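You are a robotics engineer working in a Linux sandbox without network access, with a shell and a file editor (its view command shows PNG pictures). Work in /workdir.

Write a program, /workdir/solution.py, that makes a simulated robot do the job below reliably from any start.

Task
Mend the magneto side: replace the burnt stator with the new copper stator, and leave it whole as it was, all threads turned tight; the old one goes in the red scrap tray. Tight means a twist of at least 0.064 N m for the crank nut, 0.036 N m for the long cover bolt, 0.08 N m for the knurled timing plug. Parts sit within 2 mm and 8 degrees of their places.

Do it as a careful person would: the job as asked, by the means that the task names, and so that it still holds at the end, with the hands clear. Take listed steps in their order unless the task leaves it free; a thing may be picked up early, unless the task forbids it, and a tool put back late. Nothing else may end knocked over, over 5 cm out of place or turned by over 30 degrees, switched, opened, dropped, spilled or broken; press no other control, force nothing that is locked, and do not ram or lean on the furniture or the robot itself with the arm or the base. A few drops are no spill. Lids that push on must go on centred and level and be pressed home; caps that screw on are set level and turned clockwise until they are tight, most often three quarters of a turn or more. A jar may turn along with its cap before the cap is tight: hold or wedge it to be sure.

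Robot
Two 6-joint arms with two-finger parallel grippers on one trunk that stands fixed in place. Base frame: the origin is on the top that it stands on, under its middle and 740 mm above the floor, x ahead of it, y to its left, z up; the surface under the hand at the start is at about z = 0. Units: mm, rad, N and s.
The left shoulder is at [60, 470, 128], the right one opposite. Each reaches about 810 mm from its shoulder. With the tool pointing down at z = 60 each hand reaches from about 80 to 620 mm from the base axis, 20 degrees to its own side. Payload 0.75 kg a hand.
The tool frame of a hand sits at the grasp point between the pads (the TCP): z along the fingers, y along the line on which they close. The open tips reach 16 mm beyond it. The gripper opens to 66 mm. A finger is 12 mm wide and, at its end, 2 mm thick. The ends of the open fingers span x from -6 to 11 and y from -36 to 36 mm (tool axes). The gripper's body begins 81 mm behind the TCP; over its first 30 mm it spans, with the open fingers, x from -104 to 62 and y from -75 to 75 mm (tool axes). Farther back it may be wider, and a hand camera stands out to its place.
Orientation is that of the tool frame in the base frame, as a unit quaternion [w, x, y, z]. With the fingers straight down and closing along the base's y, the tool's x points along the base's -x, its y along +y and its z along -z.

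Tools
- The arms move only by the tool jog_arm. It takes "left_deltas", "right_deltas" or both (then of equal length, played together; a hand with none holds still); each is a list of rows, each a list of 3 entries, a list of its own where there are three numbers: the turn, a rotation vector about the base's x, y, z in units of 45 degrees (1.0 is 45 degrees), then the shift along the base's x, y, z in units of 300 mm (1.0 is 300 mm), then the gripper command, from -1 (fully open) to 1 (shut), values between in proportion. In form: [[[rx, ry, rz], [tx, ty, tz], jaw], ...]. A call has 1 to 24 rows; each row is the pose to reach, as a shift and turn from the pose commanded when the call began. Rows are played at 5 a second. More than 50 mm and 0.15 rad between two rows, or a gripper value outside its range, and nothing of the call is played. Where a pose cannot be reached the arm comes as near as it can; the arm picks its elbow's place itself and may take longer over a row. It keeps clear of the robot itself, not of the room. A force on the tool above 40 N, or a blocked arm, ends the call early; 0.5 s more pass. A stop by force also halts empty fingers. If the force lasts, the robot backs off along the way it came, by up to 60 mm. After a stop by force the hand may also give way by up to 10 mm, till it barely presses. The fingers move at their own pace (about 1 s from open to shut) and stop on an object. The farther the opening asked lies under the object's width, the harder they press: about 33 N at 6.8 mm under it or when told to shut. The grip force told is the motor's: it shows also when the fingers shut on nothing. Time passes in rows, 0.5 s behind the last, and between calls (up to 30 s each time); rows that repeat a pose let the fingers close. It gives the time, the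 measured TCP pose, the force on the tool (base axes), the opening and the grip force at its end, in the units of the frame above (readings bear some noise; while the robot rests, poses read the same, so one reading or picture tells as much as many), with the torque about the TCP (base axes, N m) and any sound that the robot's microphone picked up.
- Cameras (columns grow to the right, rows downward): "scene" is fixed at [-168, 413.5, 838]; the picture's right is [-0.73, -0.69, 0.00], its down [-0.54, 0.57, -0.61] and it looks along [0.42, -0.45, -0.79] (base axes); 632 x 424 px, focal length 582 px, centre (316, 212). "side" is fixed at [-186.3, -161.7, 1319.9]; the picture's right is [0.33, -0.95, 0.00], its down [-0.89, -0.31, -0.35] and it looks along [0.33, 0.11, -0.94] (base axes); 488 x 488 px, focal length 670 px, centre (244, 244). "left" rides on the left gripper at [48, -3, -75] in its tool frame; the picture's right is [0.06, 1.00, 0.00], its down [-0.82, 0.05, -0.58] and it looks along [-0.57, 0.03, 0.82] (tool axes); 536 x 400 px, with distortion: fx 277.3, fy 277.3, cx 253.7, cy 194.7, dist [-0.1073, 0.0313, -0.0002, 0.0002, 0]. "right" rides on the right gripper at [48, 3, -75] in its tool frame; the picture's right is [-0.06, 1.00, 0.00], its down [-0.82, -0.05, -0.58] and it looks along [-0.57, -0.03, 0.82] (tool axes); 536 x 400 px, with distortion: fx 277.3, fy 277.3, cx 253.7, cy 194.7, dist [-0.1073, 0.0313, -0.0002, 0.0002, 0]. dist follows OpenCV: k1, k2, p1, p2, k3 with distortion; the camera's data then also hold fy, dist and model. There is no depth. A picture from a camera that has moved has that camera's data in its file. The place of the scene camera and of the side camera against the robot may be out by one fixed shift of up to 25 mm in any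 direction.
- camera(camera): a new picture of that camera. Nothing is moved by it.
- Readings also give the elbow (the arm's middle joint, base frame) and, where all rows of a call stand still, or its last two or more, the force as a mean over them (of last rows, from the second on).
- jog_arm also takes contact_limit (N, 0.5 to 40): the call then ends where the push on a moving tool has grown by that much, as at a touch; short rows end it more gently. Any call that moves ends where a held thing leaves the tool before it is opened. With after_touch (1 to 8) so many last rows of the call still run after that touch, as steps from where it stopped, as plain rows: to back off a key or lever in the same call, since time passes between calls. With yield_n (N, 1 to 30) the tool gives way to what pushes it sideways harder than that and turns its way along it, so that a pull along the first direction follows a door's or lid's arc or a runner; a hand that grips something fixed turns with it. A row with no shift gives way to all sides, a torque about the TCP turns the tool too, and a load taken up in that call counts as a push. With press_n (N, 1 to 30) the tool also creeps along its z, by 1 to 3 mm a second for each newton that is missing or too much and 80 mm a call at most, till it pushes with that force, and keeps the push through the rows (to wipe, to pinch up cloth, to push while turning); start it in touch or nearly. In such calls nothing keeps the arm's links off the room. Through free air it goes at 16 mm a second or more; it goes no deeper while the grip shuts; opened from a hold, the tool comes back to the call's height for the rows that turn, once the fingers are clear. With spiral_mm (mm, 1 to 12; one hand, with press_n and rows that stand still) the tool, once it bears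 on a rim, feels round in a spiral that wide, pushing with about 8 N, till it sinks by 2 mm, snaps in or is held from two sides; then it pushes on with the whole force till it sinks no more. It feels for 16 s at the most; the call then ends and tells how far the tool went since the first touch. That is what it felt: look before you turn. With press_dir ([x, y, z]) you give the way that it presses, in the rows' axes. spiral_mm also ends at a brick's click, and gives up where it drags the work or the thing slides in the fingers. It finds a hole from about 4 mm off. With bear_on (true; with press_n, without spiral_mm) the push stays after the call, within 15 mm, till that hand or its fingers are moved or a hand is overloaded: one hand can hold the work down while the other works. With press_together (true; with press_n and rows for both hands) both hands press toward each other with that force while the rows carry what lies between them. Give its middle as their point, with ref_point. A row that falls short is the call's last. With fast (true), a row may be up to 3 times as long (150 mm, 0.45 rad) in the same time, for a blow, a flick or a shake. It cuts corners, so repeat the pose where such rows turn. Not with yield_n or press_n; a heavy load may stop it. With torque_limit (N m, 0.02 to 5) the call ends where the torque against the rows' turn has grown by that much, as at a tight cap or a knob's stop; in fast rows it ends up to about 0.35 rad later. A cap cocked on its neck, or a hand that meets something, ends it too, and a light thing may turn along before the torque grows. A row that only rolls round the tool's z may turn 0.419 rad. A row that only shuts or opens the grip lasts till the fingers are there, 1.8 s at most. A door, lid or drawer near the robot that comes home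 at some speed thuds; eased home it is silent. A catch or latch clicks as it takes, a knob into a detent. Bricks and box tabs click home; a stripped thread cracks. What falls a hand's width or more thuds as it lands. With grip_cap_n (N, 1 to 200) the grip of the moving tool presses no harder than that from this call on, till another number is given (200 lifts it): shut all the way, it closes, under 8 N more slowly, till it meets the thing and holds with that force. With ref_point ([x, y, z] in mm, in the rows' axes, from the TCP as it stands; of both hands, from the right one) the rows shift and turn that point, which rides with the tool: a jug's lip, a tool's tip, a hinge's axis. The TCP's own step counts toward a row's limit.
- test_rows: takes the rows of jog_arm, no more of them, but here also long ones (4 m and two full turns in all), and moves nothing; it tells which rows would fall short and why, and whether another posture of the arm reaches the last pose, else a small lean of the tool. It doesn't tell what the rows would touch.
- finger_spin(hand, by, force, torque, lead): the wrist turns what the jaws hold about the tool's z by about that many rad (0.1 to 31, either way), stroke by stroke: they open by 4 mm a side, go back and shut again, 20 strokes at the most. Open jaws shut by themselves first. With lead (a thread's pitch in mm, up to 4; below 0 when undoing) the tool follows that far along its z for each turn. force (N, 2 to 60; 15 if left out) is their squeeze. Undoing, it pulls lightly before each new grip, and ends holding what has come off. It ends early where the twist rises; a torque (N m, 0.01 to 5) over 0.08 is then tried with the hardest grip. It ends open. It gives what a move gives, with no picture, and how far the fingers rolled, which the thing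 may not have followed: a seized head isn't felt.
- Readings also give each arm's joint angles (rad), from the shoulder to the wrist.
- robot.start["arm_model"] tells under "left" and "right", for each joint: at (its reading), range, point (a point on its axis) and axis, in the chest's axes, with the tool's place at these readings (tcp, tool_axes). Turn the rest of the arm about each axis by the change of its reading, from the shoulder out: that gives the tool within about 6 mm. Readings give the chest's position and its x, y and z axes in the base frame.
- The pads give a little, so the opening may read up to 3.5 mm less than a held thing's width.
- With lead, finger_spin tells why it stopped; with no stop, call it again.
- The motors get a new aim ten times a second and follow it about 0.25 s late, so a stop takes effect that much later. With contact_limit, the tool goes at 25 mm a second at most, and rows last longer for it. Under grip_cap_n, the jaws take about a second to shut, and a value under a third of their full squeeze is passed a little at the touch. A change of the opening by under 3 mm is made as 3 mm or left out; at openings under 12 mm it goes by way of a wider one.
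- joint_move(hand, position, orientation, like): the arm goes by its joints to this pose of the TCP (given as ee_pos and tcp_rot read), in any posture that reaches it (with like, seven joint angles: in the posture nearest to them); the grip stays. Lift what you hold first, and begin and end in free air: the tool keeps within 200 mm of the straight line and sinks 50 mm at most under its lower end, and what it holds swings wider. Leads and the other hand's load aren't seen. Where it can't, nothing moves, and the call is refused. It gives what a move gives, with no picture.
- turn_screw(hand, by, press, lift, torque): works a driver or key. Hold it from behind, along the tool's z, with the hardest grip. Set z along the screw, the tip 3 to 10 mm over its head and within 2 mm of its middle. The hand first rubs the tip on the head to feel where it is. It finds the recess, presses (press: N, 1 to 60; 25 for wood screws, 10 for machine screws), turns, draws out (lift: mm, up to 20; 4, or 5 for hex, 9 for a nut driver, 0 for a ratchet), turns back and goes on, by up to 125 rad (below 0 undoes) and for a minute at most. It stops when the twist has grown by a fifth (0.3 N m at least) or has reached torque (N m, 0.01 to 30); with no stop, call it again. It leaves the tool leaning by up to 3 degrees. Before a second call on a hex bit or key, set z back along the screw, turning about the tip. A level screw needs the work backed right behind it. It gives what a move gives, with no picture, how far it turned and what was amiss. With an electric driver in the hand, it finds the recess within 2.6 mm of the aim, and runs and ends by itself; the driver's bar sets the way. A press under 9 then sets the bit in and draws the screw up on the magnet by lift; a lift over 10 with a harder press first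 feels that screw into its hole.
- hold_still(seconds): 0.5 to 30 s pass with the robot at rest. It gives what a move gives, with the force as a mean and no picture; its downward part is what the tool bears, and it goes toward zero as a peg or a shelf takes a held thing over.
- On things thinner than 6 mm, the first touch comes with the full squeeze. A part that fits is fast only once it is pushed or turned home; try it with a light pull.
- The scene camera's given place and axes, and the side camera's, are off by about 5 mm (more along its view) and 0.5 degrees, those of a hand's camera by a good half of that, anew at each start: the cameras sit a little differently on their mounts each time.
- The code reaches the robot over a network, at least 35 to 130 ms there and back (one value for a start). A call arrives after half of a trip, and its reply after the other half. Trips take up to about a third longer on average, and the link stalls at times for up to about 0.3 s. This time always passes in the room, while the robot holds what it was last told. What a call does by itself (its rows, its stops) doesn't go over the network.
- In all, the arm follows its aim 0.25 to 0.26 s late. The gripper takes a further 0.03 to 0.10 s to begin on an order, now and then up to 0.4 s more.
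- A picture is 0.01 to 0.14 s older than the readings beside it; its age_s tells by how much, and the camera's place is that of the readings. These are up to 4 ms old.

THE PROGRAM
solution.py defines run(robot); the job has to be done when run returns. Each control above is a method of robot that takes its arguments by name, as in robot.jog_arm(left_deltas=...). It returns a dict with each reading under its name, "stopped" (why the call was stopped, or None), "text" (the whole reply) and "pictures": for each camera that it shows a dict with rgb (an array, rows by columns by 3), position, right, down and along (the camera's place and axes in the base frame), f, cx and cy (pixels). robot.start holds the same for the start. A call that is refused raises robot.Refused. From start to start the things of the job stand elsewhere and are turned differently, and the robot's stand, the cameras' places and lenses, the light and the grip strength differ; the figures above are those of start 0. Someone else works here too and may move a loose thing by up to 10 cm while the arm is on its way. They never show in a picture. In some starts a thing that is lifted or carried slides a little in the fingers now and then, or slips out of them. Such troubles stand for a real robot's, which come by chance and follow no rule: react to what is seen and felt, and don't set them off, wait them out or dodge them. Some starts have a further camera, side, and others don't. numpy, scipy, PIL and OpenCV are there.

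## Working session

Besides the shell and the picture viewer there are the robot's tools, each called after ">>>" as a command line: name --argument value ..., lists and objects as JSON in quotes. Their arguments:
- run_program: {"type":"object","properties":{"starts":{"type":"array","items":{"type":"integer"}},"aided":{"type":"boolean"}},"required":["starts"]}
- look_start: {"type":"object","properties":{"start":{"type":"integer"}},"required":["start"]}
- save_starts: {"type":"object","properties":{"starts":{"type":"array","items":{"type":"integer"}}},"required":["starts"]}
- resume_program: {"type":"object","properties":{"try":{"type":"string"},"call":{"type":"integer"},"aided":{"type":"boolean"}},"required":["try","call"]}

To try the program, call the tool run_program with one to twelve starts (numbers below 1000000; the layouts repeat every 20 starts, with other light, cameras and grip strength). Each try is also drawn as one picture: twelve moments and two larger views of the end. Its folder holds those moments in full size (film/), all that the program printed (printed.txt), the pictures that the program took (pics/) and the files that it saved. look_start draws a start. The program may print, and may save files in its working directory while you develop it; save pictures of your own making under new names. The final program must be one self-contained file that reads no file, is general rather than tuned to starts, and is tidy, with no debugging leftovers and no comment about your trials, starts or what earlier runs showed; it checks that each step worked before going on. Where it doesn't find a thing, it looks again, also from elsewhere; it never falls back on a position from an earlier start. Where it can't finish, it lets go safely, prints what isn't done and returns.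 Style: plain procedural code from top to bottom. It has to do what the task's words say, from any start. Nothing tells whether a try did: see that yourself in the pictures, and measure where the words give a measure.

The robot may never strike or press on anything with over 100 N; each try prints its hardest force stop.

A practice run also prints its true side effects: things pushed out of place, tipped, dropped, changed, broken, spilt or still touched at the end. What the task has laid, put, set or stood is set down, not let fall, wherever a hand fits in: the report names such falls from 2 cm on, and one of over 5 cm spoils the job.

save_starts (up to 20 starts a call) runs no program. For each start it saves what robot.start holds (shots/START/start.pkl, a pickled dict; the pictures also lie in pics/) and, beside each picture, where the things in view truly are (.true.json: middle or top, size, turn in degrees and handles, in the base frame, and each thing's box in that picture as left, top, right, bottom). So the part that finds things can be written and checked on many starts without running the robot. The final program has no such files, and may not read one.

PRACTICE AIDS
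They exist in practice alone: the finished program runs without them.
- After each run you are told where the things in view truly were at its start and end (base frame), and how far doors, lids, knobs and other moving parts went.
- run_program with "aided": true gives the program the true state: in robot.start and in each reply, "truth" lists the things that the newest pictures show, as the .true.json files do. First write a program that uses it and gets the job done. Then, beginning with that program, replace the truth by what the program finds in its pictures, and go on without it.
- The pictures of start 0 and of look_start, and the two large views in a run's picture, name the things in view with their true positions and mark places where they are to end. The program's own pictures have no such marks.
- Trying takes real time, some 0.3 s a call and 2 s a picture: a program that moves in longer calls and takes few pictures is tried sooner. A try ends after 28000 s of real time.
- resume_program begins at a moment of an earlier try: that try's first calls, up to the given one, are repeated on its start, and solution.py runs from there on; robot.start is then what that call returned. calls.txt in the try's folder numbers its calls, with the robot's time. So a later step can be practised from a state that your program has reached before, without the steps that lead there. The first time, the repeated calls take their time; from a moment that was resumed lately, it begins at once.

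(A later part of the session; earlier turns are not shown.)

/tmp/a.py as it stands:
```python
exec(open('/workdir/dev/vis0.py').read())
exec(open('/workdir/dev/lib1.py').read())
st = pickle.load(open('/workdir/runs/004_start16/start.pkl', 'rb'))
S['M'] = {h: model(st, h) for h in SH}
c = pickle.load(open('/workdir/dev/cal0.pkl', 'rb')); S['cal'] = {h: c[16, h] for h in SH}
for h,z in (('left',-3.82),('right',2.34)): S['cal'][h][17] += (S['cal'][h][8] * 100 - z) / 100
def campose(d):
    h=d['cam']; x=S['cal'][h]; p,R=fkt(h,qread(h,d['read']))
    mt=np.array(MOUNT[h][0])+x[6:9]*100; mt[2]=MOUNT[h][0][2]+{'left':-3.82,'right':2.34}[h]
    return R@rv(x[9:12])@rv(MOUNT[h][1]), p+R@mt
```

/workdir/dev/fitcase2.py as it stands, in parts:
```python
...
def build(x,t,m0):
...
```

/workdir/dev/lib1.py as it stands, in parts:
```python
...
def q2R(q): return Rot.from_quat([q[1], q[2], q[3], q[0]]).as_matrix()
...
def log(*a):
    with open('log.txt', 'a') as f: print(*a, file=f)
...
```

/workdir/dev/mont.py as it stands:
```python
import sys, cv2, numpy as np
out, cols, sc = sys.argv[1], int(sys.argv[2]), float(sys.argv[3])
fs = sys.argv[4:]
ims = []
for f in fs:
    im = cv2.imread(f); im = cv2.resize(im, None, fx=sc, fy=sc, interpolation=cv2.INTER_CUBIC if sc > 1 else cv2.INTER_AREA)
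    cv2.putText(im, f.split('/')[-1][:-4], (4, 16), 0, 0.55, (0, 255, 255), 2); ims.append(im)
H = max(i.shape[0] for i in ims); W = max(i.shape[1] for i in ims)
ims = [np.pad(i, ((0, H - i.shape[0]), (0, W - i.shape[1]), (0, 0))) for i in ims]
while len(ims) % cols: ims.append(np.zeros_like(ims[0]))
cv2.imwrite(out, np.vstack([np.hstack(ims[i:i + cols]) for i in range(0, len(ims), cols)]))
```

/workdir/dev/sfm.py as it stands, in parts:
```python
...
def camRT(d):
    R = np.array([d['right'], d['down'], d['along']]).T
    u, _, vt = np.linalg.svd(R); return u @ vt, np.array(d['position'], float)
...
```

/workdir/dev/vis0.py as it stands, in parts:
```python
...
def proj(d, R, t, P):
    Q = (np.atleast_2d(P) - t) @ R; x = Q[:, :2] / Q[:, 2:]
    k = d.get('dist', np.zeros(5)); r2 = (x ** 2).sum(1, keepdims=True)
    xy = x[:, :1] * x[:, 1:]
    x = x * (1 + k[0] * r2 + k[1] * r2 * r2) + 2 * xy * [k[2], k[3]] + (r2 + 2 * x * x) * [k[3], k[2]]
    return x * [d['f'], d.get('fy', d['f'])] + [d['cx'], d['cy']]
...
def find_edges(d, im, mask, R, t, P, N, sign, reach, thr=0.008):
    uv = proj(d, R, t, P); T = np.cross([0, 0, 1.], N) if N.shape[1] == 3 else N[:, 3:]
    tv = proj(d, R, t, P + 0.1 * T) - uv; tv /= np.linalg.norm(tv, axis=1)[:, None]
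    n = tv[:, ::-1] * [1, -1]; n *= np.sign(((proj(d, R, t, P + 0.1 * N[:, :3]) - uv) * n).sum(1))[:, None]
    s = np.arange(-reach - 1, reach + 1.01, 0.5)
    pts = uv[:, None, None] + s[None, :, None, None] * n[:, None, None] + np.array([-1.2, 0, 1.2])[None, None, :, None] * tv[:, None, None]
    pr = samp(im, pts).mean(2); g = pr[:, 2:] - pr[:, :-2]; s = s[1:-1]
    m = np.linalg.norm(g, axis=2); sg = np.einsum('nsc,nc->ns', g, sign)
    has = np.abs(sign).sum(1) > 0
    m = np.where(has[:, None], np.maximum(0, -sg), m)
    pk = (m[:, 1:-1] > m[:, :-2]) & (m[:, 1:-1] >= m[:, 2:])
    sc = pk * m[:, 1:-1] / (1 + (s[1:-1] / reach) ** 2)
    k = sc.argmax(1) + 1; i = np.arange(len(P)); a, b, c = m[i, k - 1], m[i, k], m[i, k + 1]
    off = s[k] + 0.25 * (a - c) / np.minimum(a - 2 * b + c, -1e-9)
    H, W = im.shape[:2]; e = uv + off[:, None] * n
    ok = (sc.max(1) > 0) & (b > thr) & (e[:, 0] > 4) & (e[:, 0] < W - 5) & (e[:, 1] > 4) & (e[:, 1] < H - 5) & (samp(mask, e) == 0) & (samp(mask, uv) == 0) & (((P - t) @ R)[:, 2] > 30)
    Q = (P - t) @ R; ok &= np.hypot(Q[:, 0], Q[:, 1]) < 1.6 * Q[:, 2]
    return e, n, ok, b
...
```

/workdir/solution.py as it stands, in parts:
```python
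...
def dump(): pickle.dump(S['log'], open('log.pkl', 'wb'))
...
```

```bash
cd /workdir; python - <<'EOF'
import json,glob,pickle,numpy as np
for s in range(20):
    T={}
    for f in glob.glob(f'shots/{s}/pics/*.true.json')+glob.glob(f'shots/{s}/*.true.json'):
        j=json.load(open(f)); j=j if isinstance(j,list) else j.get('things',j)
        for t in j: T[t['name']]=t
    st=pickle.load(open(f'shots/{s}/start.pkl','rb'))
    g=lambda n: T.get(n,{}); c=lambda n:np.array(g(n).get('centre',[np.nan]*3))
    E=c('knurled timing plug')
    print(s,'E',E[:2],'leaf',(c('leaflet')-E)[:2],g('leaflet').get('yaw'),'tray',c('red scrap tray')[:2],g('red scrap tray').get('yaw'),'st',c('copper stator')[:2],g('copper stator').get('yaw'),'cam',np.round(st['pictures']['scene']['position']),'side' in st['pictures'], np.round(st['left_ee_pos']),np.round(st['right_ee_pos']))
print(T['leaflet']); print(st['arm_model']['left'])
EOF
ls shots/0 shots/0/pics; python dev/mont.py /tmp/m.png 4 0.7 $(for i in 1 2 3 4 5 6 7 9 10 11 12 13; do ls shots/$i/pics/*scene.png; done)
```

```text
0 E [245.  60.] leaf [ 285. -145.] -80.0 tray [314. 249.] -108.0 st [ 178. -263.] -18.0 cam [-168.  414.  838.] True [299. 189. 289.] [279. -74. 288.]
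1 E [245.  60.] leaf [ 230. -137.] -83.0 tray [315. 306.] -82.0 st [ 101. -218.] -178.0 cam [-295.  590.  660.] True [294. 196. 288.] [ 301. -470.  325.]
2 E [195.  10.] leaf [ 251. -128.] -87.0 tray [226. 229.] -86.0 st [ 107. -226.] 70.0 cam [-371.  774.  966.] True [271.  99. 287.] [ 266. -111.  288.]
3 E [245. -40.] leaf [300.  -1.] -84.0 tray [278. 171.] -60.0 st [ 112. -219.] -3.0 cam [-189.  542.  647.] True [277.  80. 287.] [ 331. -255.  289.]
4 E [195.  60.] leaf [294.  63.] -86.0 tray [188. 295.] -95.0 st [ 178. -201.] 177.0 cam [-282.  541.  683.] True [313. 278. 289.] [283. -58. 287.]
5 E [245.  60.] leaf [214.   2.] -93.0 tray [214. 325.] -75.0 st [ 102. -146.] 169.0 cam [-86. 559. 855.] True [292. 198. 289.] [ 301. -470.  325.]
6 E [245. -40.] leaf [ 247. -155.] -93.0 tray [177. 214.] -87.0 st [  34. -192.] -62.0 cam [-240.  638. 1112.] True [282.  59. 287.] [ 304. -179.  288.]
7 E [195. -40.] leaf [299. -63.] -91.0 tray [225. 133.] -171.0 st [  25. -202.] -13.0 cam [-84. 701. 855.] True [397. 471. 283.] [ 301. -185.  289.]
8 E [245.  60.] leaf [253. -60.] -90.0 tray [311. 272.] -89.0 st [ 159. -247.] 62.0 cam [-266. -543.  628.] True [306. 176. 288.] [283. -58. 287.]
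9 E [195.  60.] leaf [268. -35.] -83.0 tray [151. 307.] -79.0 st [  34. -246.] -89.0 cam [-162.  534.  834.] True [281. 215. 288.] [ 301. -470.  325.]
10 E [245. -40.] leaf [ 256. -100.] -102.0 tray [165. 220.] -85.0 st [ 198. -254.] 174.0 cam [-268. -363.  788.] True [283.  56. 287.] [ 311. -167.  289.]
11 E [195.  10.] leaf [254.  55.] -86.0 tray [115. 236.] -104.0 st [ 113. -267.] -42.0 cam [-274.  372.  815.] True [272.  96. 288.] [ 319. -151.  288.]
12 E [245. -40.] leaf [298. -17.] -95.0 tray [218. 167.] -70.0 st [  77. -273.] -135.0 cam [-229. -463.  726.] True [280.  70. 287.] [ 290. -202.  289.]
13 E [195.  10.] leaf [ 249. -118.] -77.0 tray [283. 243.] -87.0 st [ 139. -290.] -44.0 cam [-228.  466.  771.] True [276.  84. 288.] [ 319. -151.  288.]
14 E [245.  60.] leaf [249. -10.] -94.0 tray [189. 297.] -72.0 st [ 122. -194.] -21.0 cam [-210.  410.  887.] True [302. 184. 288.] [ 301. -470.  325.]
15 E [195.  60.] leaf [207. -48.] -86.0 tray [223. 324.] -96.0 st [  99. -218.] 17.0 cam [-273.  610.  733.] True [284. 212. 289.] [ 301. -470.  325.]
16 E [245.  60.] leaf [ 268. -158.] -88.0 tray [210. 274.] -95.0 st [  61. -233.] 158.0 cam [-397. -713.  943.] True [291. 200. 289.] [277. -80. 287.]
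17 E [195. -40.] leaf [ 246. -128.] -81.0 tray [nan nan] None st [  97. -286.] 107.0 cam [-446.  548.  729.] True [397. 470. 284.] [ 331. -256.  289.]
18 E [195.  10.] leaf [288.  53.] -98.0 tray [161. 241.] -109.0 st [  83. -246.] -126.0 cam [-204.  473.  776.] True [265. 113. 288.] [274. -89. 288.]
19 E [195.  10.] leaf [284. -69.] -95.0 tray [169. 278.] -76.0 st [  91. -296.] 107.0 cam [-480.  700.  941.] True [264. 118. 288.] [ 264. -116.  288.]
{'name': 'leaflet', 'centre': [479.0, -59.0, 133.0], 'size': [420.0, 193.0, 265.0], 'yaw': -95.0, 'tilt': 0, 'foot_top_z': [0.0, 265.0], 'box': [-31, 126, 287, 407]}
{'at': [1.04667, 0.21014, 0.00017, 1.09746, 0.0, 1.85162, 1.04249], 'range': [[-3.05433, 3.05433], [-1.81514, 1.22173], [0.0, 0.0], [0.03491, 3.10669], [-3.05433, 3.05433], [-1.8326, 2.19911], [-3.05433, 3.05433]], 'point': [[60.0, 470.0, -48.0], [60.0, 470.0, 0.0], [60.0, 470.0, 0.0], [120.5, 365.4, 281.0], [217.1, 198.2, 333.1], [265.4, 114.6, 359.1], [264.5, 116.2, 254.3]], 'axis': [[0.0, 0.0, -1.0], [0.8658, 0.5005, 0.0], [0.0, 0.0, 0.0], [0.8658, 0.5005, 0.0], [-0.4832, 0.8359, -0.2602], [0.8658, 0.5005, 0.0], [0.0088, -0.0152, 0.9998]], 'slides': [False, False, False, False, False, False, False], 'tcp': [263.8, 117.6, 159.4], 'tool_axes': [[-1.0, 0.0033, 0.008], [0.0034, 0.9999, 0.0151], [-0.008, 0.0151, -0.9999]]}
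shots/0:
pics
start.pkl

shots/0/pics:
000_left.json
000_left.png
000_left.true.json
000_right.json
000_right.png
000_right.true.json
000_scene.json
000_scene.png
000_scene.true.json
000_side.json
000_side.png
000_side.true.json
```

View /tmp/m.png

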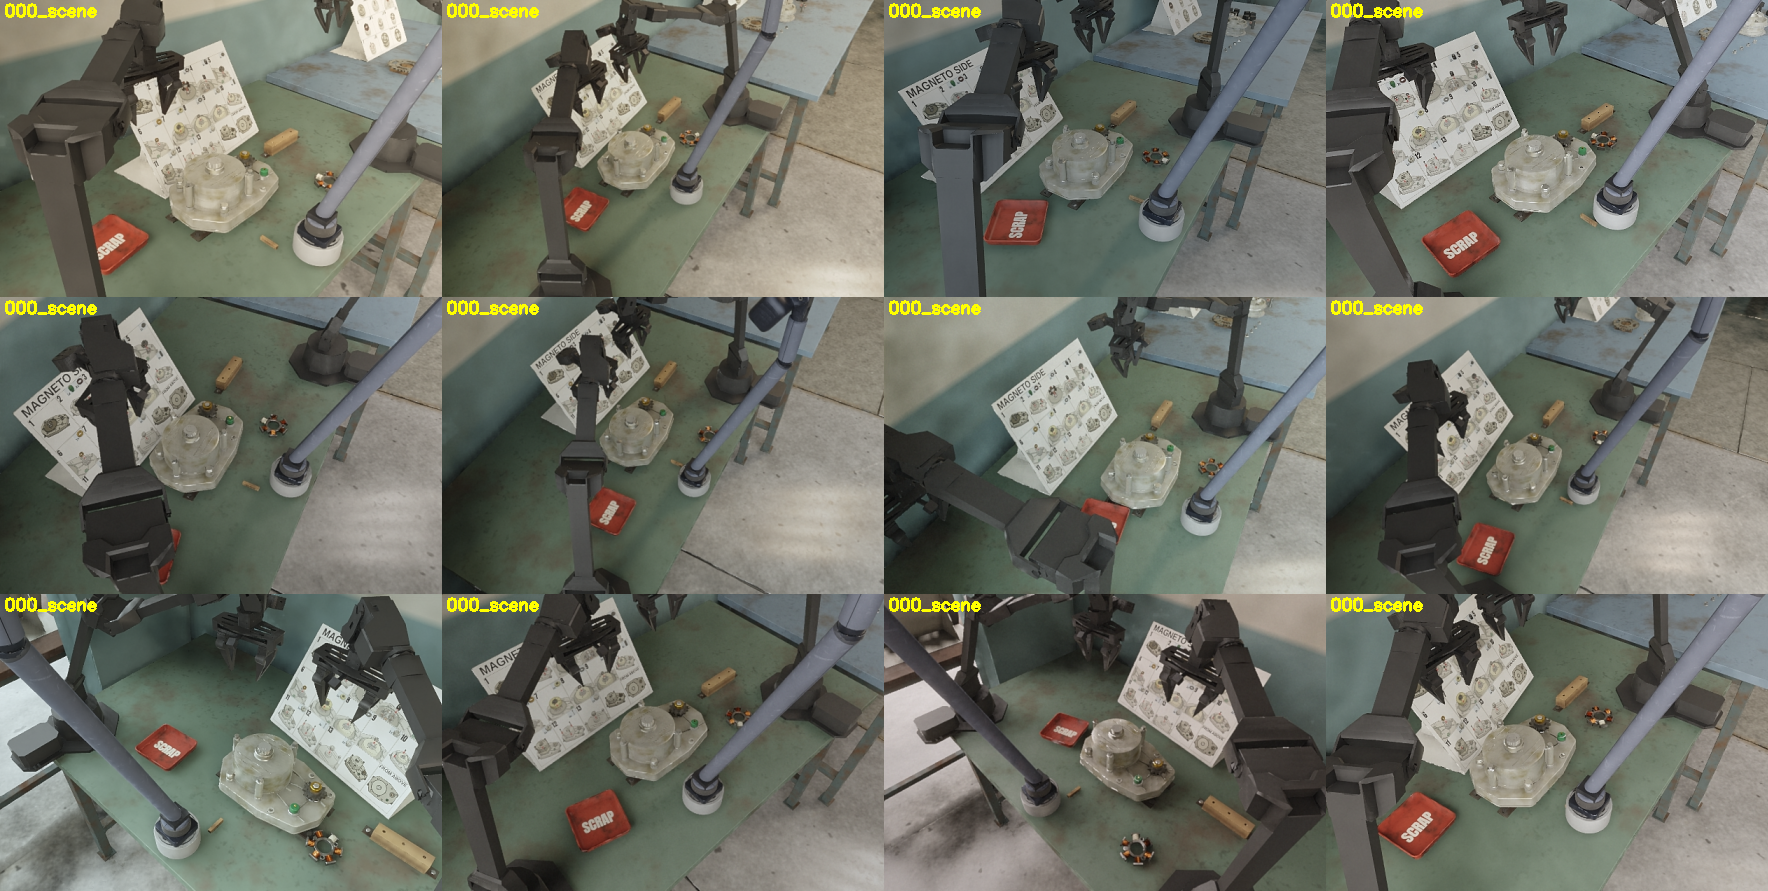

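```bash
cd /workdir; cat > /tmp/b.py <<'EOF'
exec(open('/tmp/a.py').read())
ims=[]
for s,h in ((10,'left'),(10,'right'),(12,'left'),(5,'left'),(8,'left'),(3,'right'),(16,'left'),(0,'right')):
    st=pickle.load(open(f'shots/{s}/start.pkl','rb')); d=st['pictures']['scene']; R,t=camRT(d)
    p=np.array(st[h+'_ee_pos']); Rt=q2R(st[h+'_tcp_rot'])
    B=np.array([[x,y,z] for z in (-81,-111) for x,y in ((-104,-75),(62,-75),(62,75),(-104,75))]+[[0,0,0],[48,0,-75]])
    uv=proj(d,R,t,B@Rt.T+p); c=uv[:8].mean(0); k=2.2
    A=np.array([[k,0,220-k*c[0]],[0,k,200-k*c[1]]]); im=cv2.warpAffine((255*(d['rgb'][:,:,::-1]/255.)**.55).astype(np.uint8),A,(440,440),flags=cv2.INTER_CUBIC)
    u=(uv*k+A[:,2]).astype(int)
    cv2.polylines(im,[u[:4]],True,(0,0,255)); cv2.circle(im,tuple(u[8]),3,(0,255,0),-1); cv2.circle(im,tuple(u[9]),3,(255,0,0),-1); ims.append(im)
cv2.imwrite('/tmp/m.png',np.vstack([np.hstack(ims[:4]),np.hstack(ims[4:])]))
EOF
python /tmp/b.py
```

```text
(no output)
```

View /tmp/m.png

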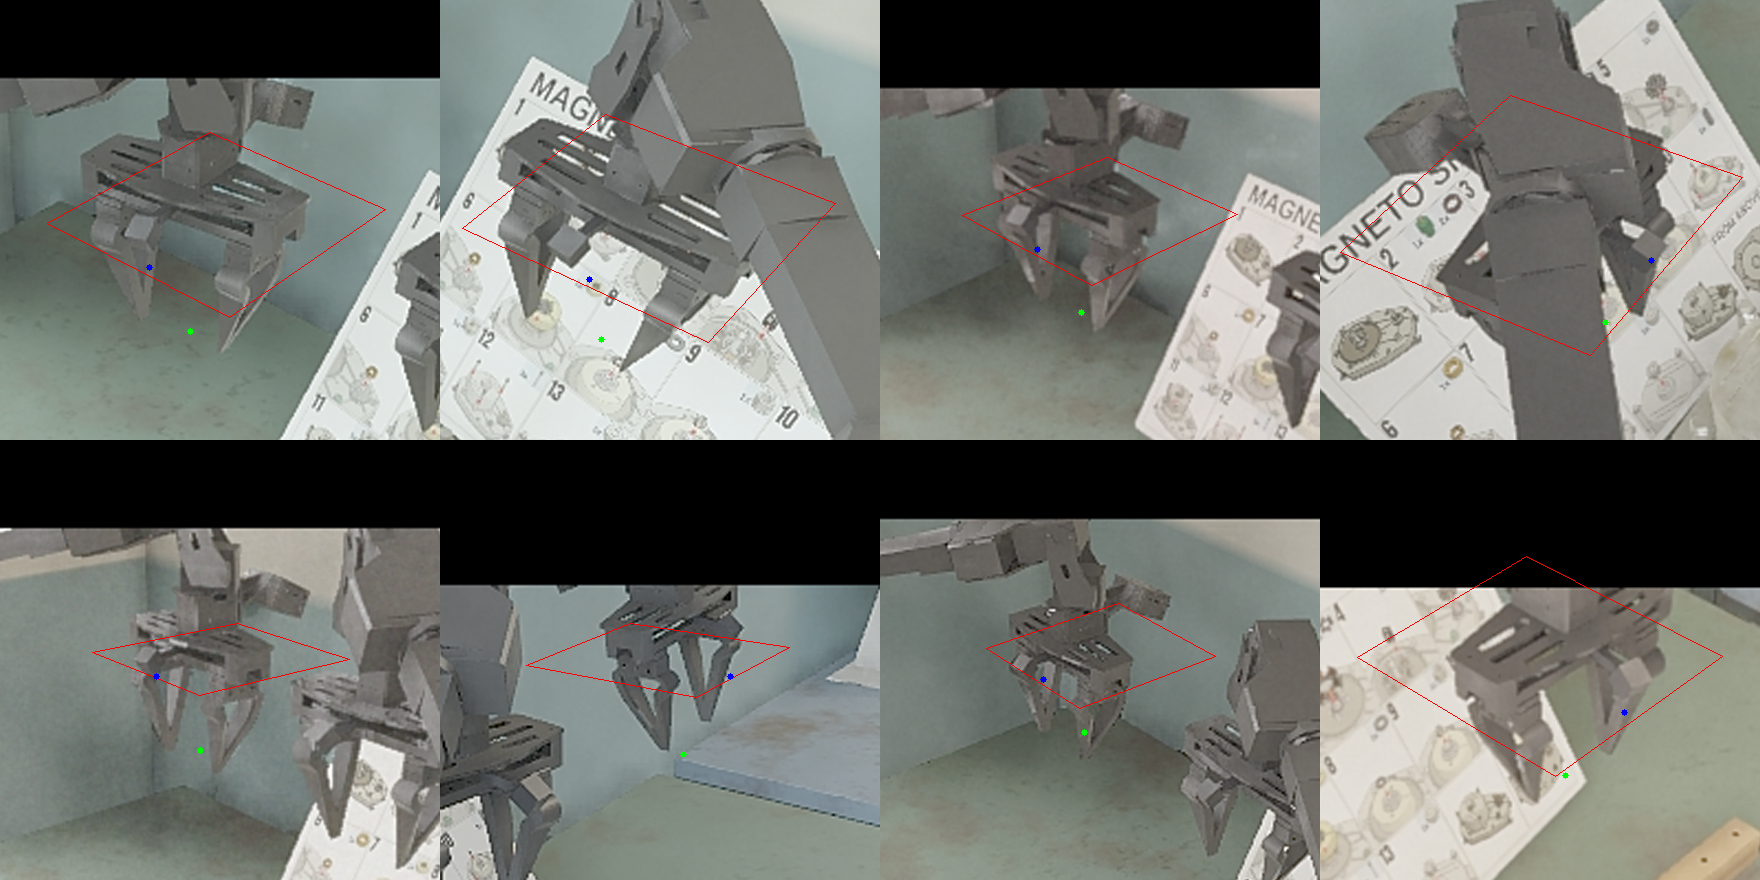

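```bash
cd /workdir; cat > /tmp/b.py <<'EOF'
exec(open('/tmp/a.py').read())
c = pickle.load(open('/workdir/dev/cal0.pkl', 'rb'))
for k,x in c.items(): print(k,np.degrees(x[:6]),x[6:9]*100,np.degrees(x[9:12]),np.degrees(x[12:15]),x[15:]*100)
def chroma(rgb):
    g=np.log(cv2.GaussianBlur(rgb.astype(np.float32),(0,0),1.)+8); return np.dstack([g[...,0]-g[...,1],g[...,2]-g[...,1],g[...,1]])
def ref(c):
    m=c.reshape(-1,3); m=m[(m[:,0]+m[:,1]<-0.16)&(m[:,2]>4.2)&(m[:,1]<-0.03)]; return np.median(m,0),len(m)
ims=[]
for s,cam in ((1,'scene'),(6,'scene'),(10,'scene'),(3,'left'),(7,'right'),(12,'right')):
    st=pickle.load(open(f'shots/{s}/start.pkl','rb')); d=st['pictures'][cam]; ch=chroma(d['rgb']); r,n=ref(ch); print(s,cam,r,n); e=ch-r
    v=lambda a: cv2.cvtColor(np.clip(128+a*300,0,255).astype(np.uint8),cv2.COLOR_GRAY2BGR)
    ims.append(np.hstack([cv2.resize(i,(450,300),interpolation=cv2.INTER_AREA) for i in (d['rgb'][:,:,::-1],v(e[...,0]),v(e[...,1]),v((e[...,0]+e[...,1])))]))
cv2.imwrite('/tmp/m.png',np.vstack(ims))
for s in range(20):
    st=pickle.load(open(f'shots/{s}/start.pkl','rb')); print(s,[ref(chroma(d['rgb']))[0] for d in st['pictures'].values()], [ (round(d['f']),np.round(d['dist'][:2],2)) for k,d in st['pictures'].items() if 'dist' in d][:1])
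EOF
python /tmp/b.py
```

```text
(16, 'left') [-0.4   0.2  -0.29  1.15  0.74 -0.8 ] [ 1.12  2.15 -2.9 ] [ 0.13 -0.05 -0.01] [ 0.18 -0.15 -0.1 ] [-1.8  -2.29 -0.04]
(16, 'right') [-1.32 -0.47  0.21  4.77 -2.51  0.42] [-1.96  2.03  2.21] [-0.31 -0.26 -0.01] [-0.07  0.76 -0.4 ] [7.89 5.05 0.46]
(2, 'left') [-0.87 -0.63  0.13  2.89 -1.96 -4.04] [-2.32 -1.73  4.1 ] [-0.26  0.19  0.04] [-0.    0.43 -0.81] [ 6.76 -1.26  1.07]
(2, 'right') [-0.63  0.05 -0.01  1.68 -1.89  1.56] [-0.06 -0.1  -2.39] [0.11 0.08 0.02] [-0.11 -0.09 -0.21] [ 6.61  1.37 -0.53]
(10, 'left') [-0.36 -0.61  0.73  2.51 -2.35  4.86] [-0.86 -1.26 -1.24] [-0.07  0.02 -0.02] [ 0.12  1.3  -3.5 ] [ 3.64 -4.69  0.53]
(10, 'right') [-0.72  0.83 -0.95  1.89 -1.61  2.31] [0.17 1.97 4.51] [-0.44 -0.14  0.01] [ 0.24 -0.01 -2.05] [10.14  1.81  0.51]
(3, 'left') [ 0.22  0.43 -1.04 -0.38 -0.01 -0.23] [ 0.92 -1.01 -1.64] [-0.14 -0.16  0.01] [ 0.07 -0.85  0.05] [ 2.21 -0.72  0.17]
1 scene [-0.08 -0.2   4.9 ] 101638
6 scene [-0.12 -0.17  4.59] 83893
10 scene [-0.16 -0.13  4.84] 98835
3 left [-0.16 -0.09  4.75] 66164
7 right [-0.07 -0.22  4.53] 66992
12 right [-0.09 -0.17  4.52] 56438
0 [array([-0.06, -0.19,  4.87], dtype=float32), array([-0.05, -0.22,  4.79], dtype=float32), array([-0.05, -0.19,  4.89], dtype=float32), array([-0.02, -0.19,  4.81], dtype=float32)] [(277, array([-0.11,  0.03]))]
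1 [array([-0.08, -0.2 ,  4.9 ], dtype=float32), array([-0.04, -0.19,  4.85], dtype=float32), array([-0.08, -0.17,  4.84], dtype=float32), array([-0.05, -0.19,  4.84], dtype=float32)] [(277, array([-0.11,  0.03]))]
2 [array([-0.07, -0.21,  4.76], dtype=float32), array([ 0.  , -0.24,  4.57], dtype=float32), array([-0.08, -0.18,  4.6 ], dtype=float32), array([-0.14, -0.12,  4.82], dtype=float32)] [(277, array([-0.11,  0.03]))]
3 [array([-0.15, -0.1 ,  4.65], dtype=float32), array([-0.1 , -0.14,  5.  ], dtype=float32), array([-0.16, -0.09,  4.75], dtype=float32), array([-0.09, -0.14,  4.8 ], dtype=float32)] [(277, array([-0.11,  0.03]))]
4 [array([-0.13, -0.13,  4.81], dtype=float32), array([-0.12, -0.1 ,  4.66], dtype=float32), array([-0.12, -0.13,  4.78], dtype=float32), array([-0.08, -0.14,  4.82], dtype=float32)] [(277, array([-0.11,  0.03]))]
5 [array([-0.12, -0.16,  4.6 ], dtype=float32), array([-0.12, -0.15,  4.91], dtype=float32), array([-0.13, -0.16,  4.51], dtype=float32), array([-0.1 , -0.17,  4.63], dtype=float32)] [(277, array([-0.11,  0.03]))]
6 [array([-0.12, -0.17,  4.59], dtype=float32), array([-0.09, -0.21,  4.53], dtype=float32), array([-0.09, -0.17,  4.55], dtype=float32), array([-0.05, -0.18,  4.72], dtype=float32)] [(277, array([-0.11,  0.03]))]
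7 [array([-0.14, -0.13,  4.8 ], dtype=float32), array([-0.07, -0.22,  4.53], dtype=float32), array([-0.1 , -0.13,  4.76], dtype=float32), array([-0.09, -0.14,  4.74], dtype=float32)] [(277, array([-0.11,  0.03]))]
8 [array([-0.1 , -0.12,  4.76], dtype=float32), array([-0.02, -0.21,  4.46], dtype=float32), array([-0.07, -0.14,  4.61], dtype=float32), array([-0.11, -0.12,  4.75], dtype=float32)] [(277, array([-0.11,  0.03]))]
9 [array([-0.13, -0.15,  4.68], dtype=float32), array([-0.09, -0.17,  4.86], dtype=float32), array([-0.12, -0.15,  4.63], dtype=float32), array([-0.11, -0.14,  4.63], dtype=float32)] [(277, array([-0.11,  0.03]))]
10 [array([-0.16, -0.13,  4.84], dtype=float32), array([-0.1 , -0.17,  4.43], dtype=float32), array([-0.14, -0.15,  4.79], dtype=float32), array([-0.1 , -0.16,  4.7 ], dtype=float32)] [(277, array([-0.11,  0.03]))]
11 [array([-0.1 , -0.16,  4.59], dtype=float32), array([-0.07, -0.2 ,  4.68], dtype=float32), array([-0.11, -0.17,  4.59], dtype=float32), array([-0.05, -0.18,  4.74], dtype=float32)] [(277, array([-0.11,  0.03]))]
12 [array([-0.06, -0.15,  4.6 ], dtype=float32), array([-0.09, -0.17,  4.52], dtype=float32), array([-0.09, -0.13,  4.57], dtype=float32), array([-0.07, -0.15,  4.7 ], dtype=float32)] [(277, array([-0.11,  0.03]))]
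13 [array([-0.1 , -0.15,  4.8 ], dtype=float32), array([-0.06, -0.2 ,  4.54], dtype=float32), array([-0.08, -0.18,  4.75], dtype=float32), array([-0.09, -0.16,  4.74], dtype=float32)] [(277, array([-0.11,  0.03]))]
14 [array([-0.1 , -0.19,  4.68], dtype=float32), array([-0.08, -0.19,  4.72], dtype=float32), array([-0.1 , -0.2 ,  4.78], dtype=float32), array([-0.08, -0.19,  4.73], dtype=float32)] [(277, array([-0.11,  0.03]))]
15 [array([-0.1 , -0.22,  4.64], dtype=float32), array([-0.11, -0.19,  4.74], dtype=float32), array([-0.1 , -0.23,  4.51], dtype=float32), array([-0.09, -0.23,  4.7 ], dtype=float32)] [(277, array([-0.11,  0.03]))]
16 [array([-0.09, -0.16,  4.66], dtype=float32), array([-0.06, -0.19,  4.44], dtype=float32), array([-0.13, -0.13,  4.72], dtype=float32), array([-0.08, -0.15,  4.69], dtype=float32)] [(277, array([-0.11,  0.03]))]
17 [array([-0.08, -0.17,  4.74], dtype=float32), array([-0.01, -0.24,  4.93], dtype=float32), array([-0.01, -0.18,  4.85], dtype=float32), array([-0.05, -0.17,  4.75], dtype=float32)] [(277, array([-0.11,  0.03]))]
18 [array([-0.08, -0.22,  4.7 ], dtype=float32), array([-0.08, -0.21,  4.64], dtype=float32), array([-0.1 , -0.23,  4.52], dtype=float32), array([-0.05, -0.25,  4.63], dtype=float32)] [(277, array([-0.11,  0.03]))]
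19 [array([-0.09, -0.17,  4.63], dtype=float32), array([-0.11, -0.17,  4.31], dtype=float32), array([-0.09, -0.17,  4.6 ], dtype=float32), array([-0.09, -0.13,  4.65], dtype=float32)] [(277, array([-0.11,  0.03]))]
```

View /tmp/m.png

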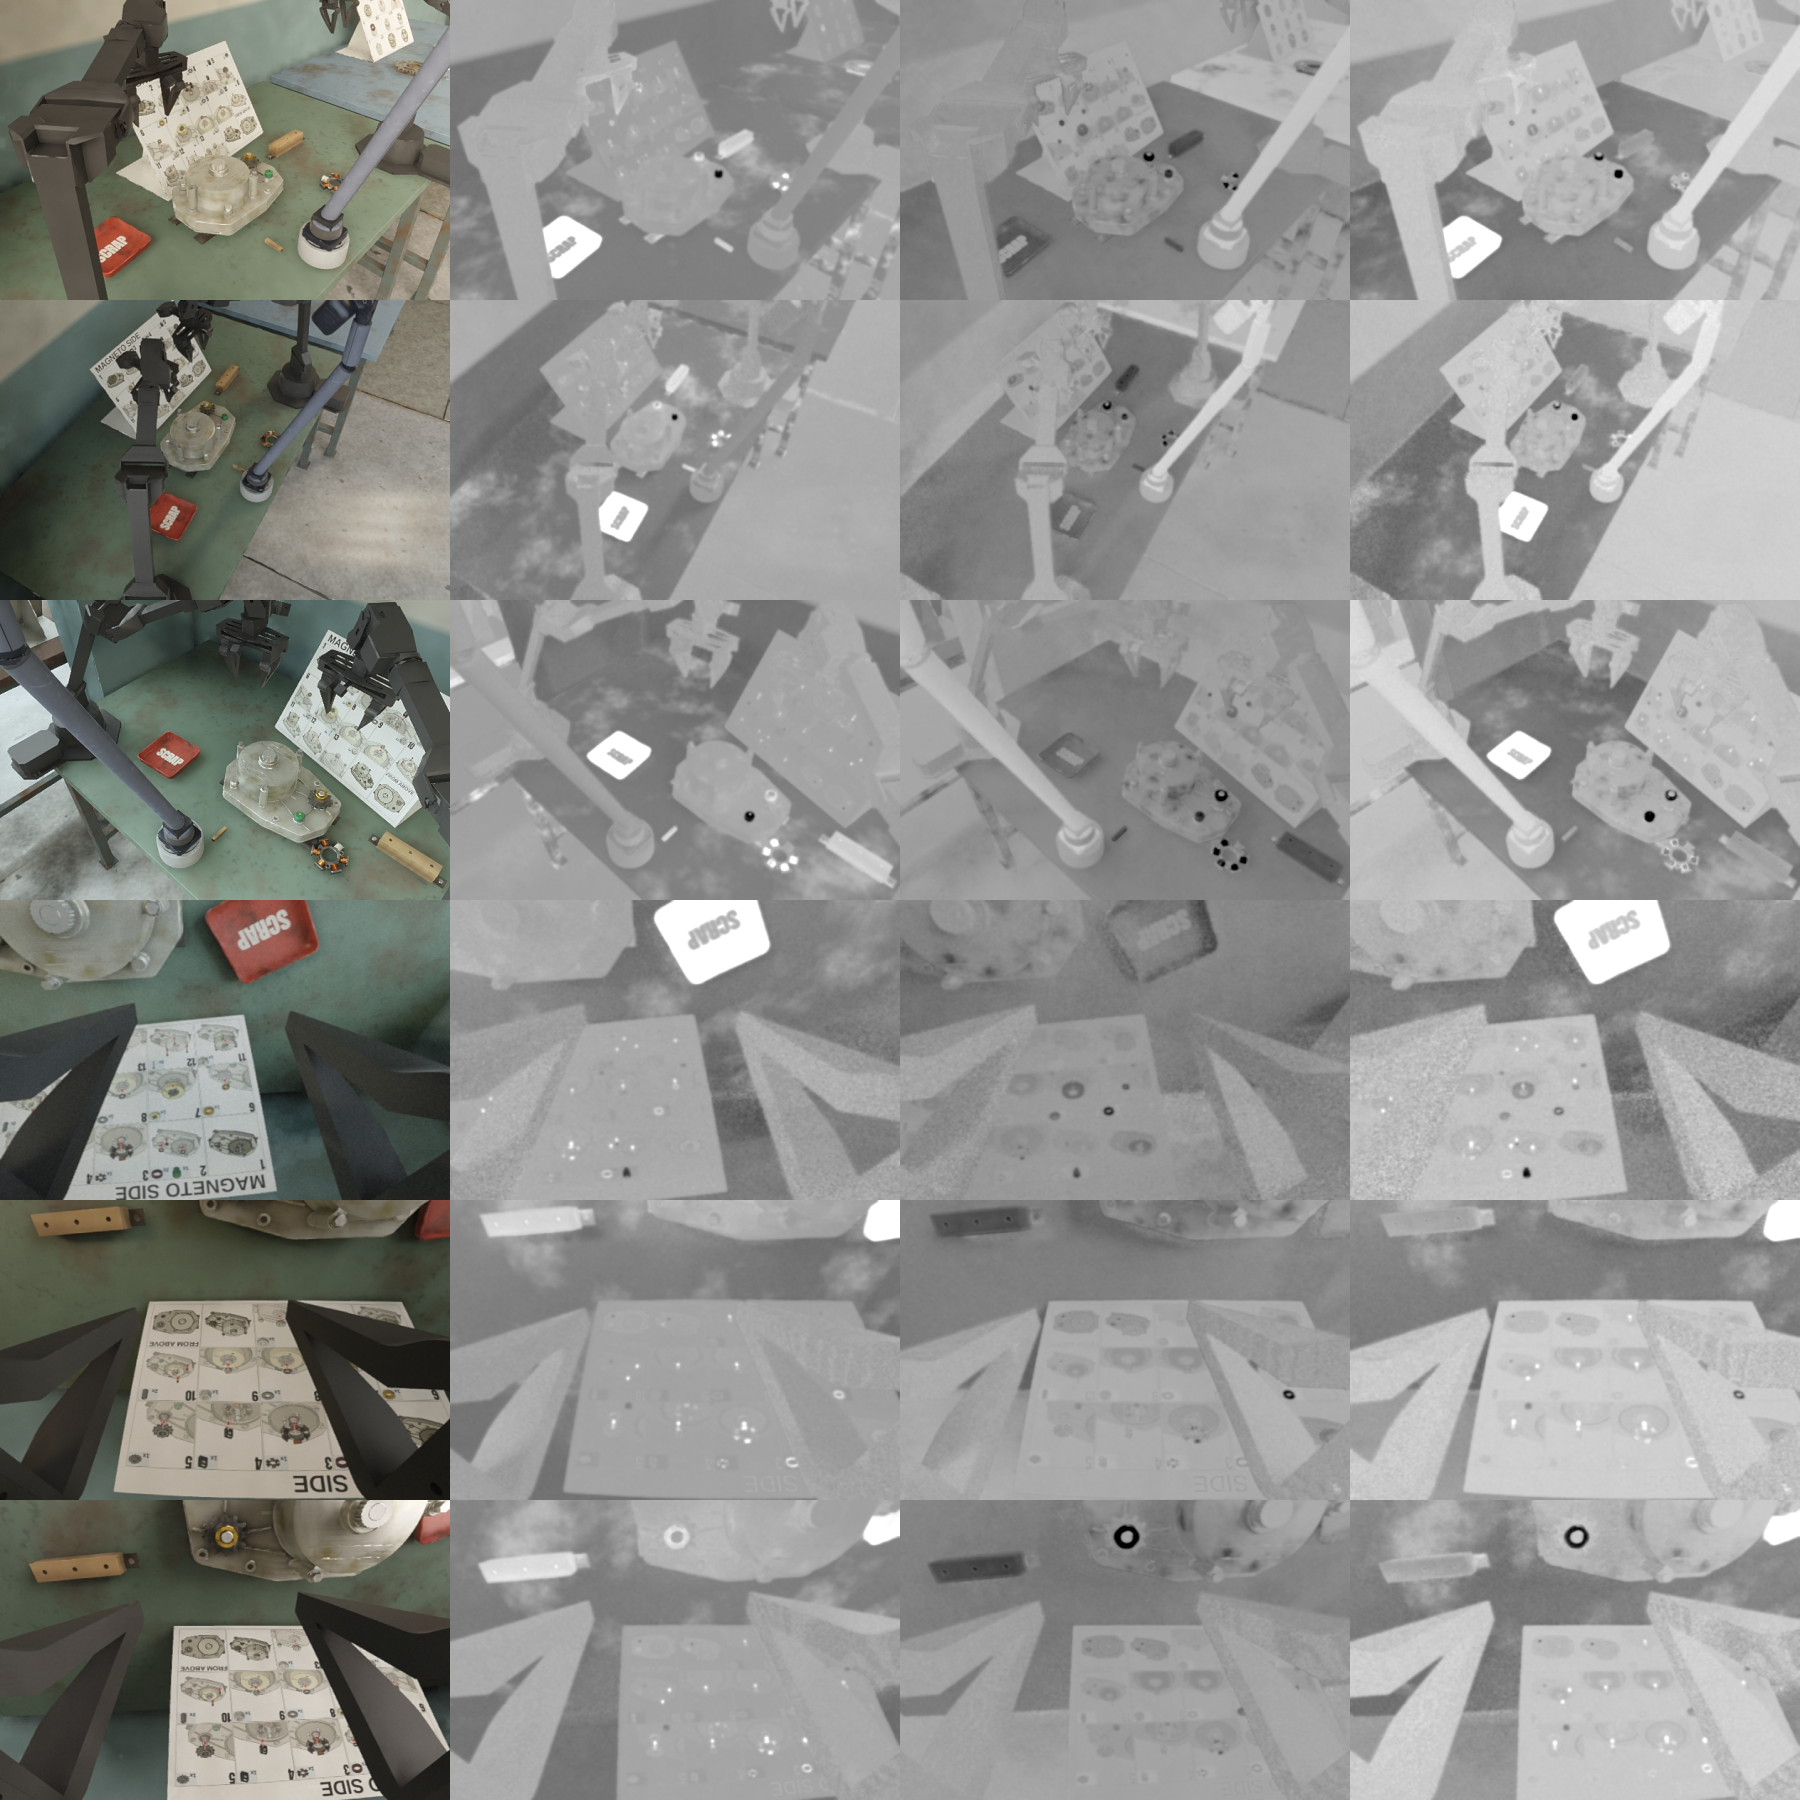

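```bash
mkdir -p /workdir/src; cd /workdir; cat > src/10_head.py <<'EOF'
"""Replace the burnt stator on the magneto side of the engine.

Each arm is first calibrated against the engine with its hand camera. Then the bolts, cover, nut,
washer and flywheel come off and are parked on free bench, the stators are swapped, and all goes
back in reverse order, with the twist of every thread measured.

Places are in the engine's frame: the origin is on the crank axis at the height of the bench, z is
up and the sprocket lies toward -y. Lengths are in mm; angles are in rad unless said otherwise.
"""
from types import SimpleNamespace as Record

import cv2
import numpy as np

UP = np.array([0.0, 0.0, 1.0])
FLAT = np.array([1.0, 1.0, 0.0])
DOWN = np.diag([-1.0, 1.0, -1.0])
DEG = np.pi / 180

world = Record()


class Stuck(Exception):
    """The job cannot be carried on."""


# ---------------------------------------------------------------- geometry

def turn(vector):
    """The rotation matrix of a rotation vector."""
    return cv2.Rodrigues(np.array(vector, float))[0]


def quaternion(R):
    """The unit quaternion [w, x, y, z] of a rotation matrix."""
    skew = [R[2, 1] - R[1, 2], R[0, 2] - R[2, 0], R[1, 0] - R[0, 1]]
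    table = np.empty((4, 4))
    table[0, 0] = 1 + np.trace(R)
    table[0, 1:] = table[1:, 0] = skew
    table[1:, 1:] = R + R.T + (1 - np.trace(R)) * np.eye(3)
    row = table[np.argmax(np.diag(table))]
    return row / np.linalg.norm(row) * (1 if row[0] >= 0 else -1)


def turn_vector(R):
    """The rotation vector of a rotation matrix."""
    w, *axis = quaternion(R)
    size = np.linalg.norm(axis)
    return np.array(axis) * 2 * np.arctan2(size, w) / max(size, 1e-12)


def from_quaternion(wxyz):
    size = np.linalg.norm(wxyz[1:])
    return turn(np.array(wxyz[1:]) * 2 * np.arctan2(size, wxyz[0]) / max(size, 1e-12))


def nearest_rotation(matrix):
    u, _, vt = np.linalg.svd(matrix)
    return u @ vt


def spin(angle):
    return turn(angle * UP)


def heading(vector):
    return np.arctan2(vector[1], vector[0])


def wrap(angle, period=2 * np.pi):
    return (angle + period / 2) % period - period / 2


def polar(radius, degrees, z=0.0):
    return np.array([radius * np.cos(degrees * DEG), radius * np.sin(degrees * DEG), z])


def span(vector):
    """The level length of a vector."""
    return np.hypot(vector[0], vector[1])


def ramp(value, low, high):
    return np.clip((value - low) / (high - low), 0, 1)


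EOF
cat > src/20_arm.py <<'EOF'
# ---------------------------------------------------------------- arm model

JOINTS = [0, 1, 3, 4, 5, 6]
ROLL_END = 2.7
POLE_RADIUS = 24
# Calibration: joint offsets, camera shift, camera turn, give under gravity, shift of the arm.
OFFSETS, LENS_SHIFT, LENS_TURN, GIVE, SHIFT = (slice(a, b) for a, b in ((0, 6), (6, 9), (9, 12), (12, 15), (15, 18)))
CALIBRATION_SPREAD = np.array([.02, .015, .015, .05, .05, .05] + [3] * 3 + [.005] * 3 + [.015] * 3 + [30, 30, 3])


def make_arm(start, name):
    """All that is kept about one arm, beginning with its nominal model in the base frame."""
    model, picture = start['arm_model'][name], start['pictures'][name]
    chest, middle = nearest_rotation(np.array(start['chest axes']).T), np.array(start['chest position'])
    axes = np.array(model['axis'])[JOINTS] @ chest.T
    tool = from_quaternion(start[name + '_tcp_rot'])
    lens_R, lens_t = camera_place(picture)
    return Record(name=name, side=1 if name == 'left' else -1, zero=np.array(model['at'])[JOINTS],
                  points=np.array(model['point'])[JOINTS] @ chest.T + middle,
                  axes=axes / np.linalg.norm(axes, axis=1)[:, None],
                  tcp=chest @ model['tcp'] + middle, tool=chest @ nearest_rotation(np.array(model['tool_axes']).T),
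                  lens_R=tool.T @ lens_R, lens_t=(lens_t - start[name + '_ee_pos']) @ tool,
                  calibration=np.zeros(18), expected=np.zeros(18), spread=CALIBRATION_SPREAD.copy(), views=[],
                  jaw=-1.0, load=0.0)


def forward(arm, q):
    """The nominal TCP, tool axes and Jacobian in the base frame."""
    R, t, axes, points = np.eye(3), np.zeros(3), [], []
    for axis, point, angle in zip(arm.axes, arm.points, q - arm.zero):
        axes.append(R @ axis)
        points.append(R @ point + t)
        R = R @ turn(axis * angle)
        t = points[-1] - R @ point
    p, axes = R @ arm.tcp + t, np.array(axes)
    return p, R @ arm.tool, np.vstack([np.cross(axes, p - np.array(points)).T, axes.T])


def weight_levers(arm, q):
    """How strongly the hand's weight turns each joint; about 1 at the shoulder of a stretched arm."""
    _, R, J = forward(arm, q)
    return (J[2] + np.cross(J[3:].T, -130 * R[:, 2])[:, 2]) / 500


def joint_errors(arm, q, calibration):
    shoulder, elbow, wrist = calibration[GIVE]
    return calibration[OFFSETS] + weight_levers(arm, q) * [0, shoulder, elbow, wrist, wrist, 0]


def pose(arm, q=None, calibration=None):
    """Where the tool truly is at these readings."""
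    q = arm.q if q is None else q
    calibration = arm.calibration if calibration is None else calibration
    p, R, _ = forward(arm, q + joint_errors(arm, q, calibration))
    return (p - world.origin) @ world.axes - calibration[SHIFT], world.axes.T @ R


def lens_pose(arm, q, calibration):
    p, R = pose(arm, q, calibration)
    return R @ turn(calibration[LENS_TURN]) @ arm.lens_R, p + R @ (arm.lens_t + calibration[LENS_SHIFT])


def readings_for(arm, p, R, near=None):
    """The joint readings at which the tool truly has this pose."""
    p, R = world.axes @ (p + arm.calibration[SHIFT]) + world.origin, world.axes @ R
    q = (arm.q if near is None else near) + arm.calibration[OFFSETS]
    scale = np.array([1 / 300] * 3 + [1] * 3)
    for _ in range(60):
        at, axes, J = forward(arm, q)
        miss, J = np.r_[p - at, turn_vector(R @ axes.T)] * scale, J * scale[:, None]
        if np.abs(miss).max() < 1e-6:
            break
        step = np.linalg.solve(J.T @ J + 1e-6 * np.eye(6), J.T @ miss)
        q = q + step * min(1, 0.3 / np.abs(step).max())
    else:
        raise Stuck(f'the {arm.name} arm cannot reach a place that it needs')
    q = q - joint_errors(arm, q - arm.calibration[OFFSETS], arm.calibration)
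    return np.r_[q[:5], wrap(q[5])]


def shoulder(arm):
    return ((arm.points[0] - world.origin) @ world.axes - arm.calibration[SHIFT]) * FLAT


def pole():
    """The foot of the trunk's pole."""
    shifts = [arm.calibration[SHIFT] for arm in world.arms if arm.views] or [np.zeros(3)]
    return (-world.origin @ world.axes - np.mean(shifts, 0)) * FLAT


def reach(arm, p):
    return span(p - shoulder(arm))


def upright(arm, p, roll=0.0):
    """Tool axes that point straight down at p with the last joint at about this angle."""
    return spin(heading(p - shoulder(arm)) + arm.side * roll - arm.side * arm.calibration[5]) @ DOWN


def roll_for(arm, p, R):
    """The angle of the last joint that tool axes which point about down need at p."""
    return wrap(arm.side * (heading(-R[:, 0]) - heading(p - shoulder(arm))) + arm.calibration[5])


def clears_pole(p, R):
    """Whether the gripper's rails, camera and rear box stay off the pole."""
    corners = np.array([[x, y, -110] for x, half in ((-104, 22), (-70, 22), (-32, 76), (32, 76), (64, 20))
                        for y in (-half, 0, half)])
    return span((corners @ R.T + p - pole()).T).min() > POLE_RADIUS + 14


# ---------------------------------------------------------------- arm control

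def call(control, **arguments):
    """Use a control of the robot and take in the readings that it gives."""
    reply = getattr(world.robot, control)(**arguments)
    if 'left_ee_pos' in reply:
        take_readings(reply)
    return reply


def take_readings(reply):
    """The joint angles read coarsely, so the finer tool pose is used to refine them."""
    trust = np.array([12.0] * 3 + [1000.0] * 3)
    for arm in world.arms:
        q = np.array(reply[arm.name + '_joint angles'])[JOINTS]
        p, R, J = forward(arm, q)
        read = from_quaternion(reply[arm.name + '_tcp_rot'])
        miss, J = np.r_[reply[arm.name + '_ee_pos'] - p, turn_vector(read @ R.T)] * trust, J * trust[:, None]
        arm.q = q + np.linalg.solve(J.T @ J + 2500 ** 2 * np.eye(6), J.T @ miss)
        arm.width = reply[arm.name + '_grip_width']


def play(arm, q):
    """How far a command must lead each joint to move it down and up, and how far the joint sags."""
    levers = weight_levers(arm, q)
    stretch = -levers[1]
    sag = np.array([0, 15 * stretch, 8, 0, 0, 0]) / 1000 - levers * arm.load / 300 * [0, 1, 1, 1, 1, 0]
    return np.array([2, 18 * stretch, 8, 0, 1, 0]) / 1000, np.array([2, 11 * stretch, 7, 0, 1, 0]) / 1000, sag


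def swing(arm, q):
    """Go to these readings by the joints. This also makes the commanded pose known again."""
    aim = q - play(arm, q)[2]
    p, R, _ = forward(arm, aim)
    call('joint_move', hand=arm.name, position=p.tolist(), orientation=quaternion(R).tolist(),
         like=np.insert(aim, 2, 0).tolist())
    arm.aim = aim


def jog(arm, steps, end, **options):
    """Play (turn, shift) steps that end at the joint command `end`. After a stop, relax in place."""
    rows = [[(w / (np.pi / 4)).tolist(), (shift / 300).tolist(), arm.jaw] for w, shift in steps]
    reply = call('jog_arm', **{arm.name + '_deltas': rows}, **options)
    arm.aim = end
    if reply['stopped']:
        arm.aim = arm.q
        try:
            swing(arm, arm.q)
        except world.robot.Refused:
            pass
    return reply


def send(arm, aims, **options):
    """Command the joints through these aims, in rows of an allowed length."""
    path, last = [], arm.aim
    for aim in aims:
        (p0, R0, _), (p1, R1, _) = forward(arm, last), forward(arm, aim)
        count = int(max(np.linalg.norm(p1 - p0) / 46, np.linalg.norm(turn_vector(R1 @ R0.T)) / 0.14)) + 1
        path += [last + (aim - last) * (i + 1) / count for i in range(count)]
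        last = aim
    for first in range(0, len(path), 20):
        p0, R0, _ = forward(arm, arm.aim)
        part = path[first:first + 20]
        steps = [(turn_vector(R @ R0.T), p - p0) for p, R, _ in (forward(arm, aim) for aim in part)]
        reply = jog(arm, steps, part[-1], **options)
        if reply['stopped']:
            break
    return reply


def glide(arm, p, R, step=35.0):
    """Move straight to a pose. The commands lead each joint by its friction and end half relaxed."""
    p0, R0 = pose(arm)
    w = turn_vector(R @ R0.T)
    count = int(max(np.linalg.norm(p - p0) / step, np.linalg.norm(w) / (step / 300))) + 1
    at = q = arm.q
    lead, aims = arm.aim - at + play(arm, at)[2], []
    for share in np.arange(1, count + 1) / count:
        q = readings_for(arm, p0 + (p - p0) * share, turn(w * share) @ R0, q)
        down, up, sag = play(arm, q)
        moves = np.abs(q - at) > 0.001
        lead = np.where(moves, np.where(q > at, up, -down), lead / 2)
        at = np.where(moves, q, at)
        aims.append(at + lead - sag)
    return send(arm, aims + [aims[-1], at + lead / 2 - sag])


def settle(arm, p, R, within=0.7, height_within=1.0):
    """Close in on a pose: level errors by the free-running wrist, the rest by the stiffer joints."""
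    more, last, bias = np.zeros(6), np.zeros(6), np.zeros(6)
    to_base = np.kron(np.eye(2), world.axes)
    for _ in range(12):
        q, (p0, R0) = arm.q, pose(arm)
        miss = to_base @ np.r_[p - p0, turn_vector(R @ R0.T)]
        if span(miss) < within and abs(miss[2]) < height_within and np.linalg.norm(miss[3:]) < 0.75 * DEG:
            break
        wanted, J = readings_for(arm, p, R) - q, forward(arm, q)[2]
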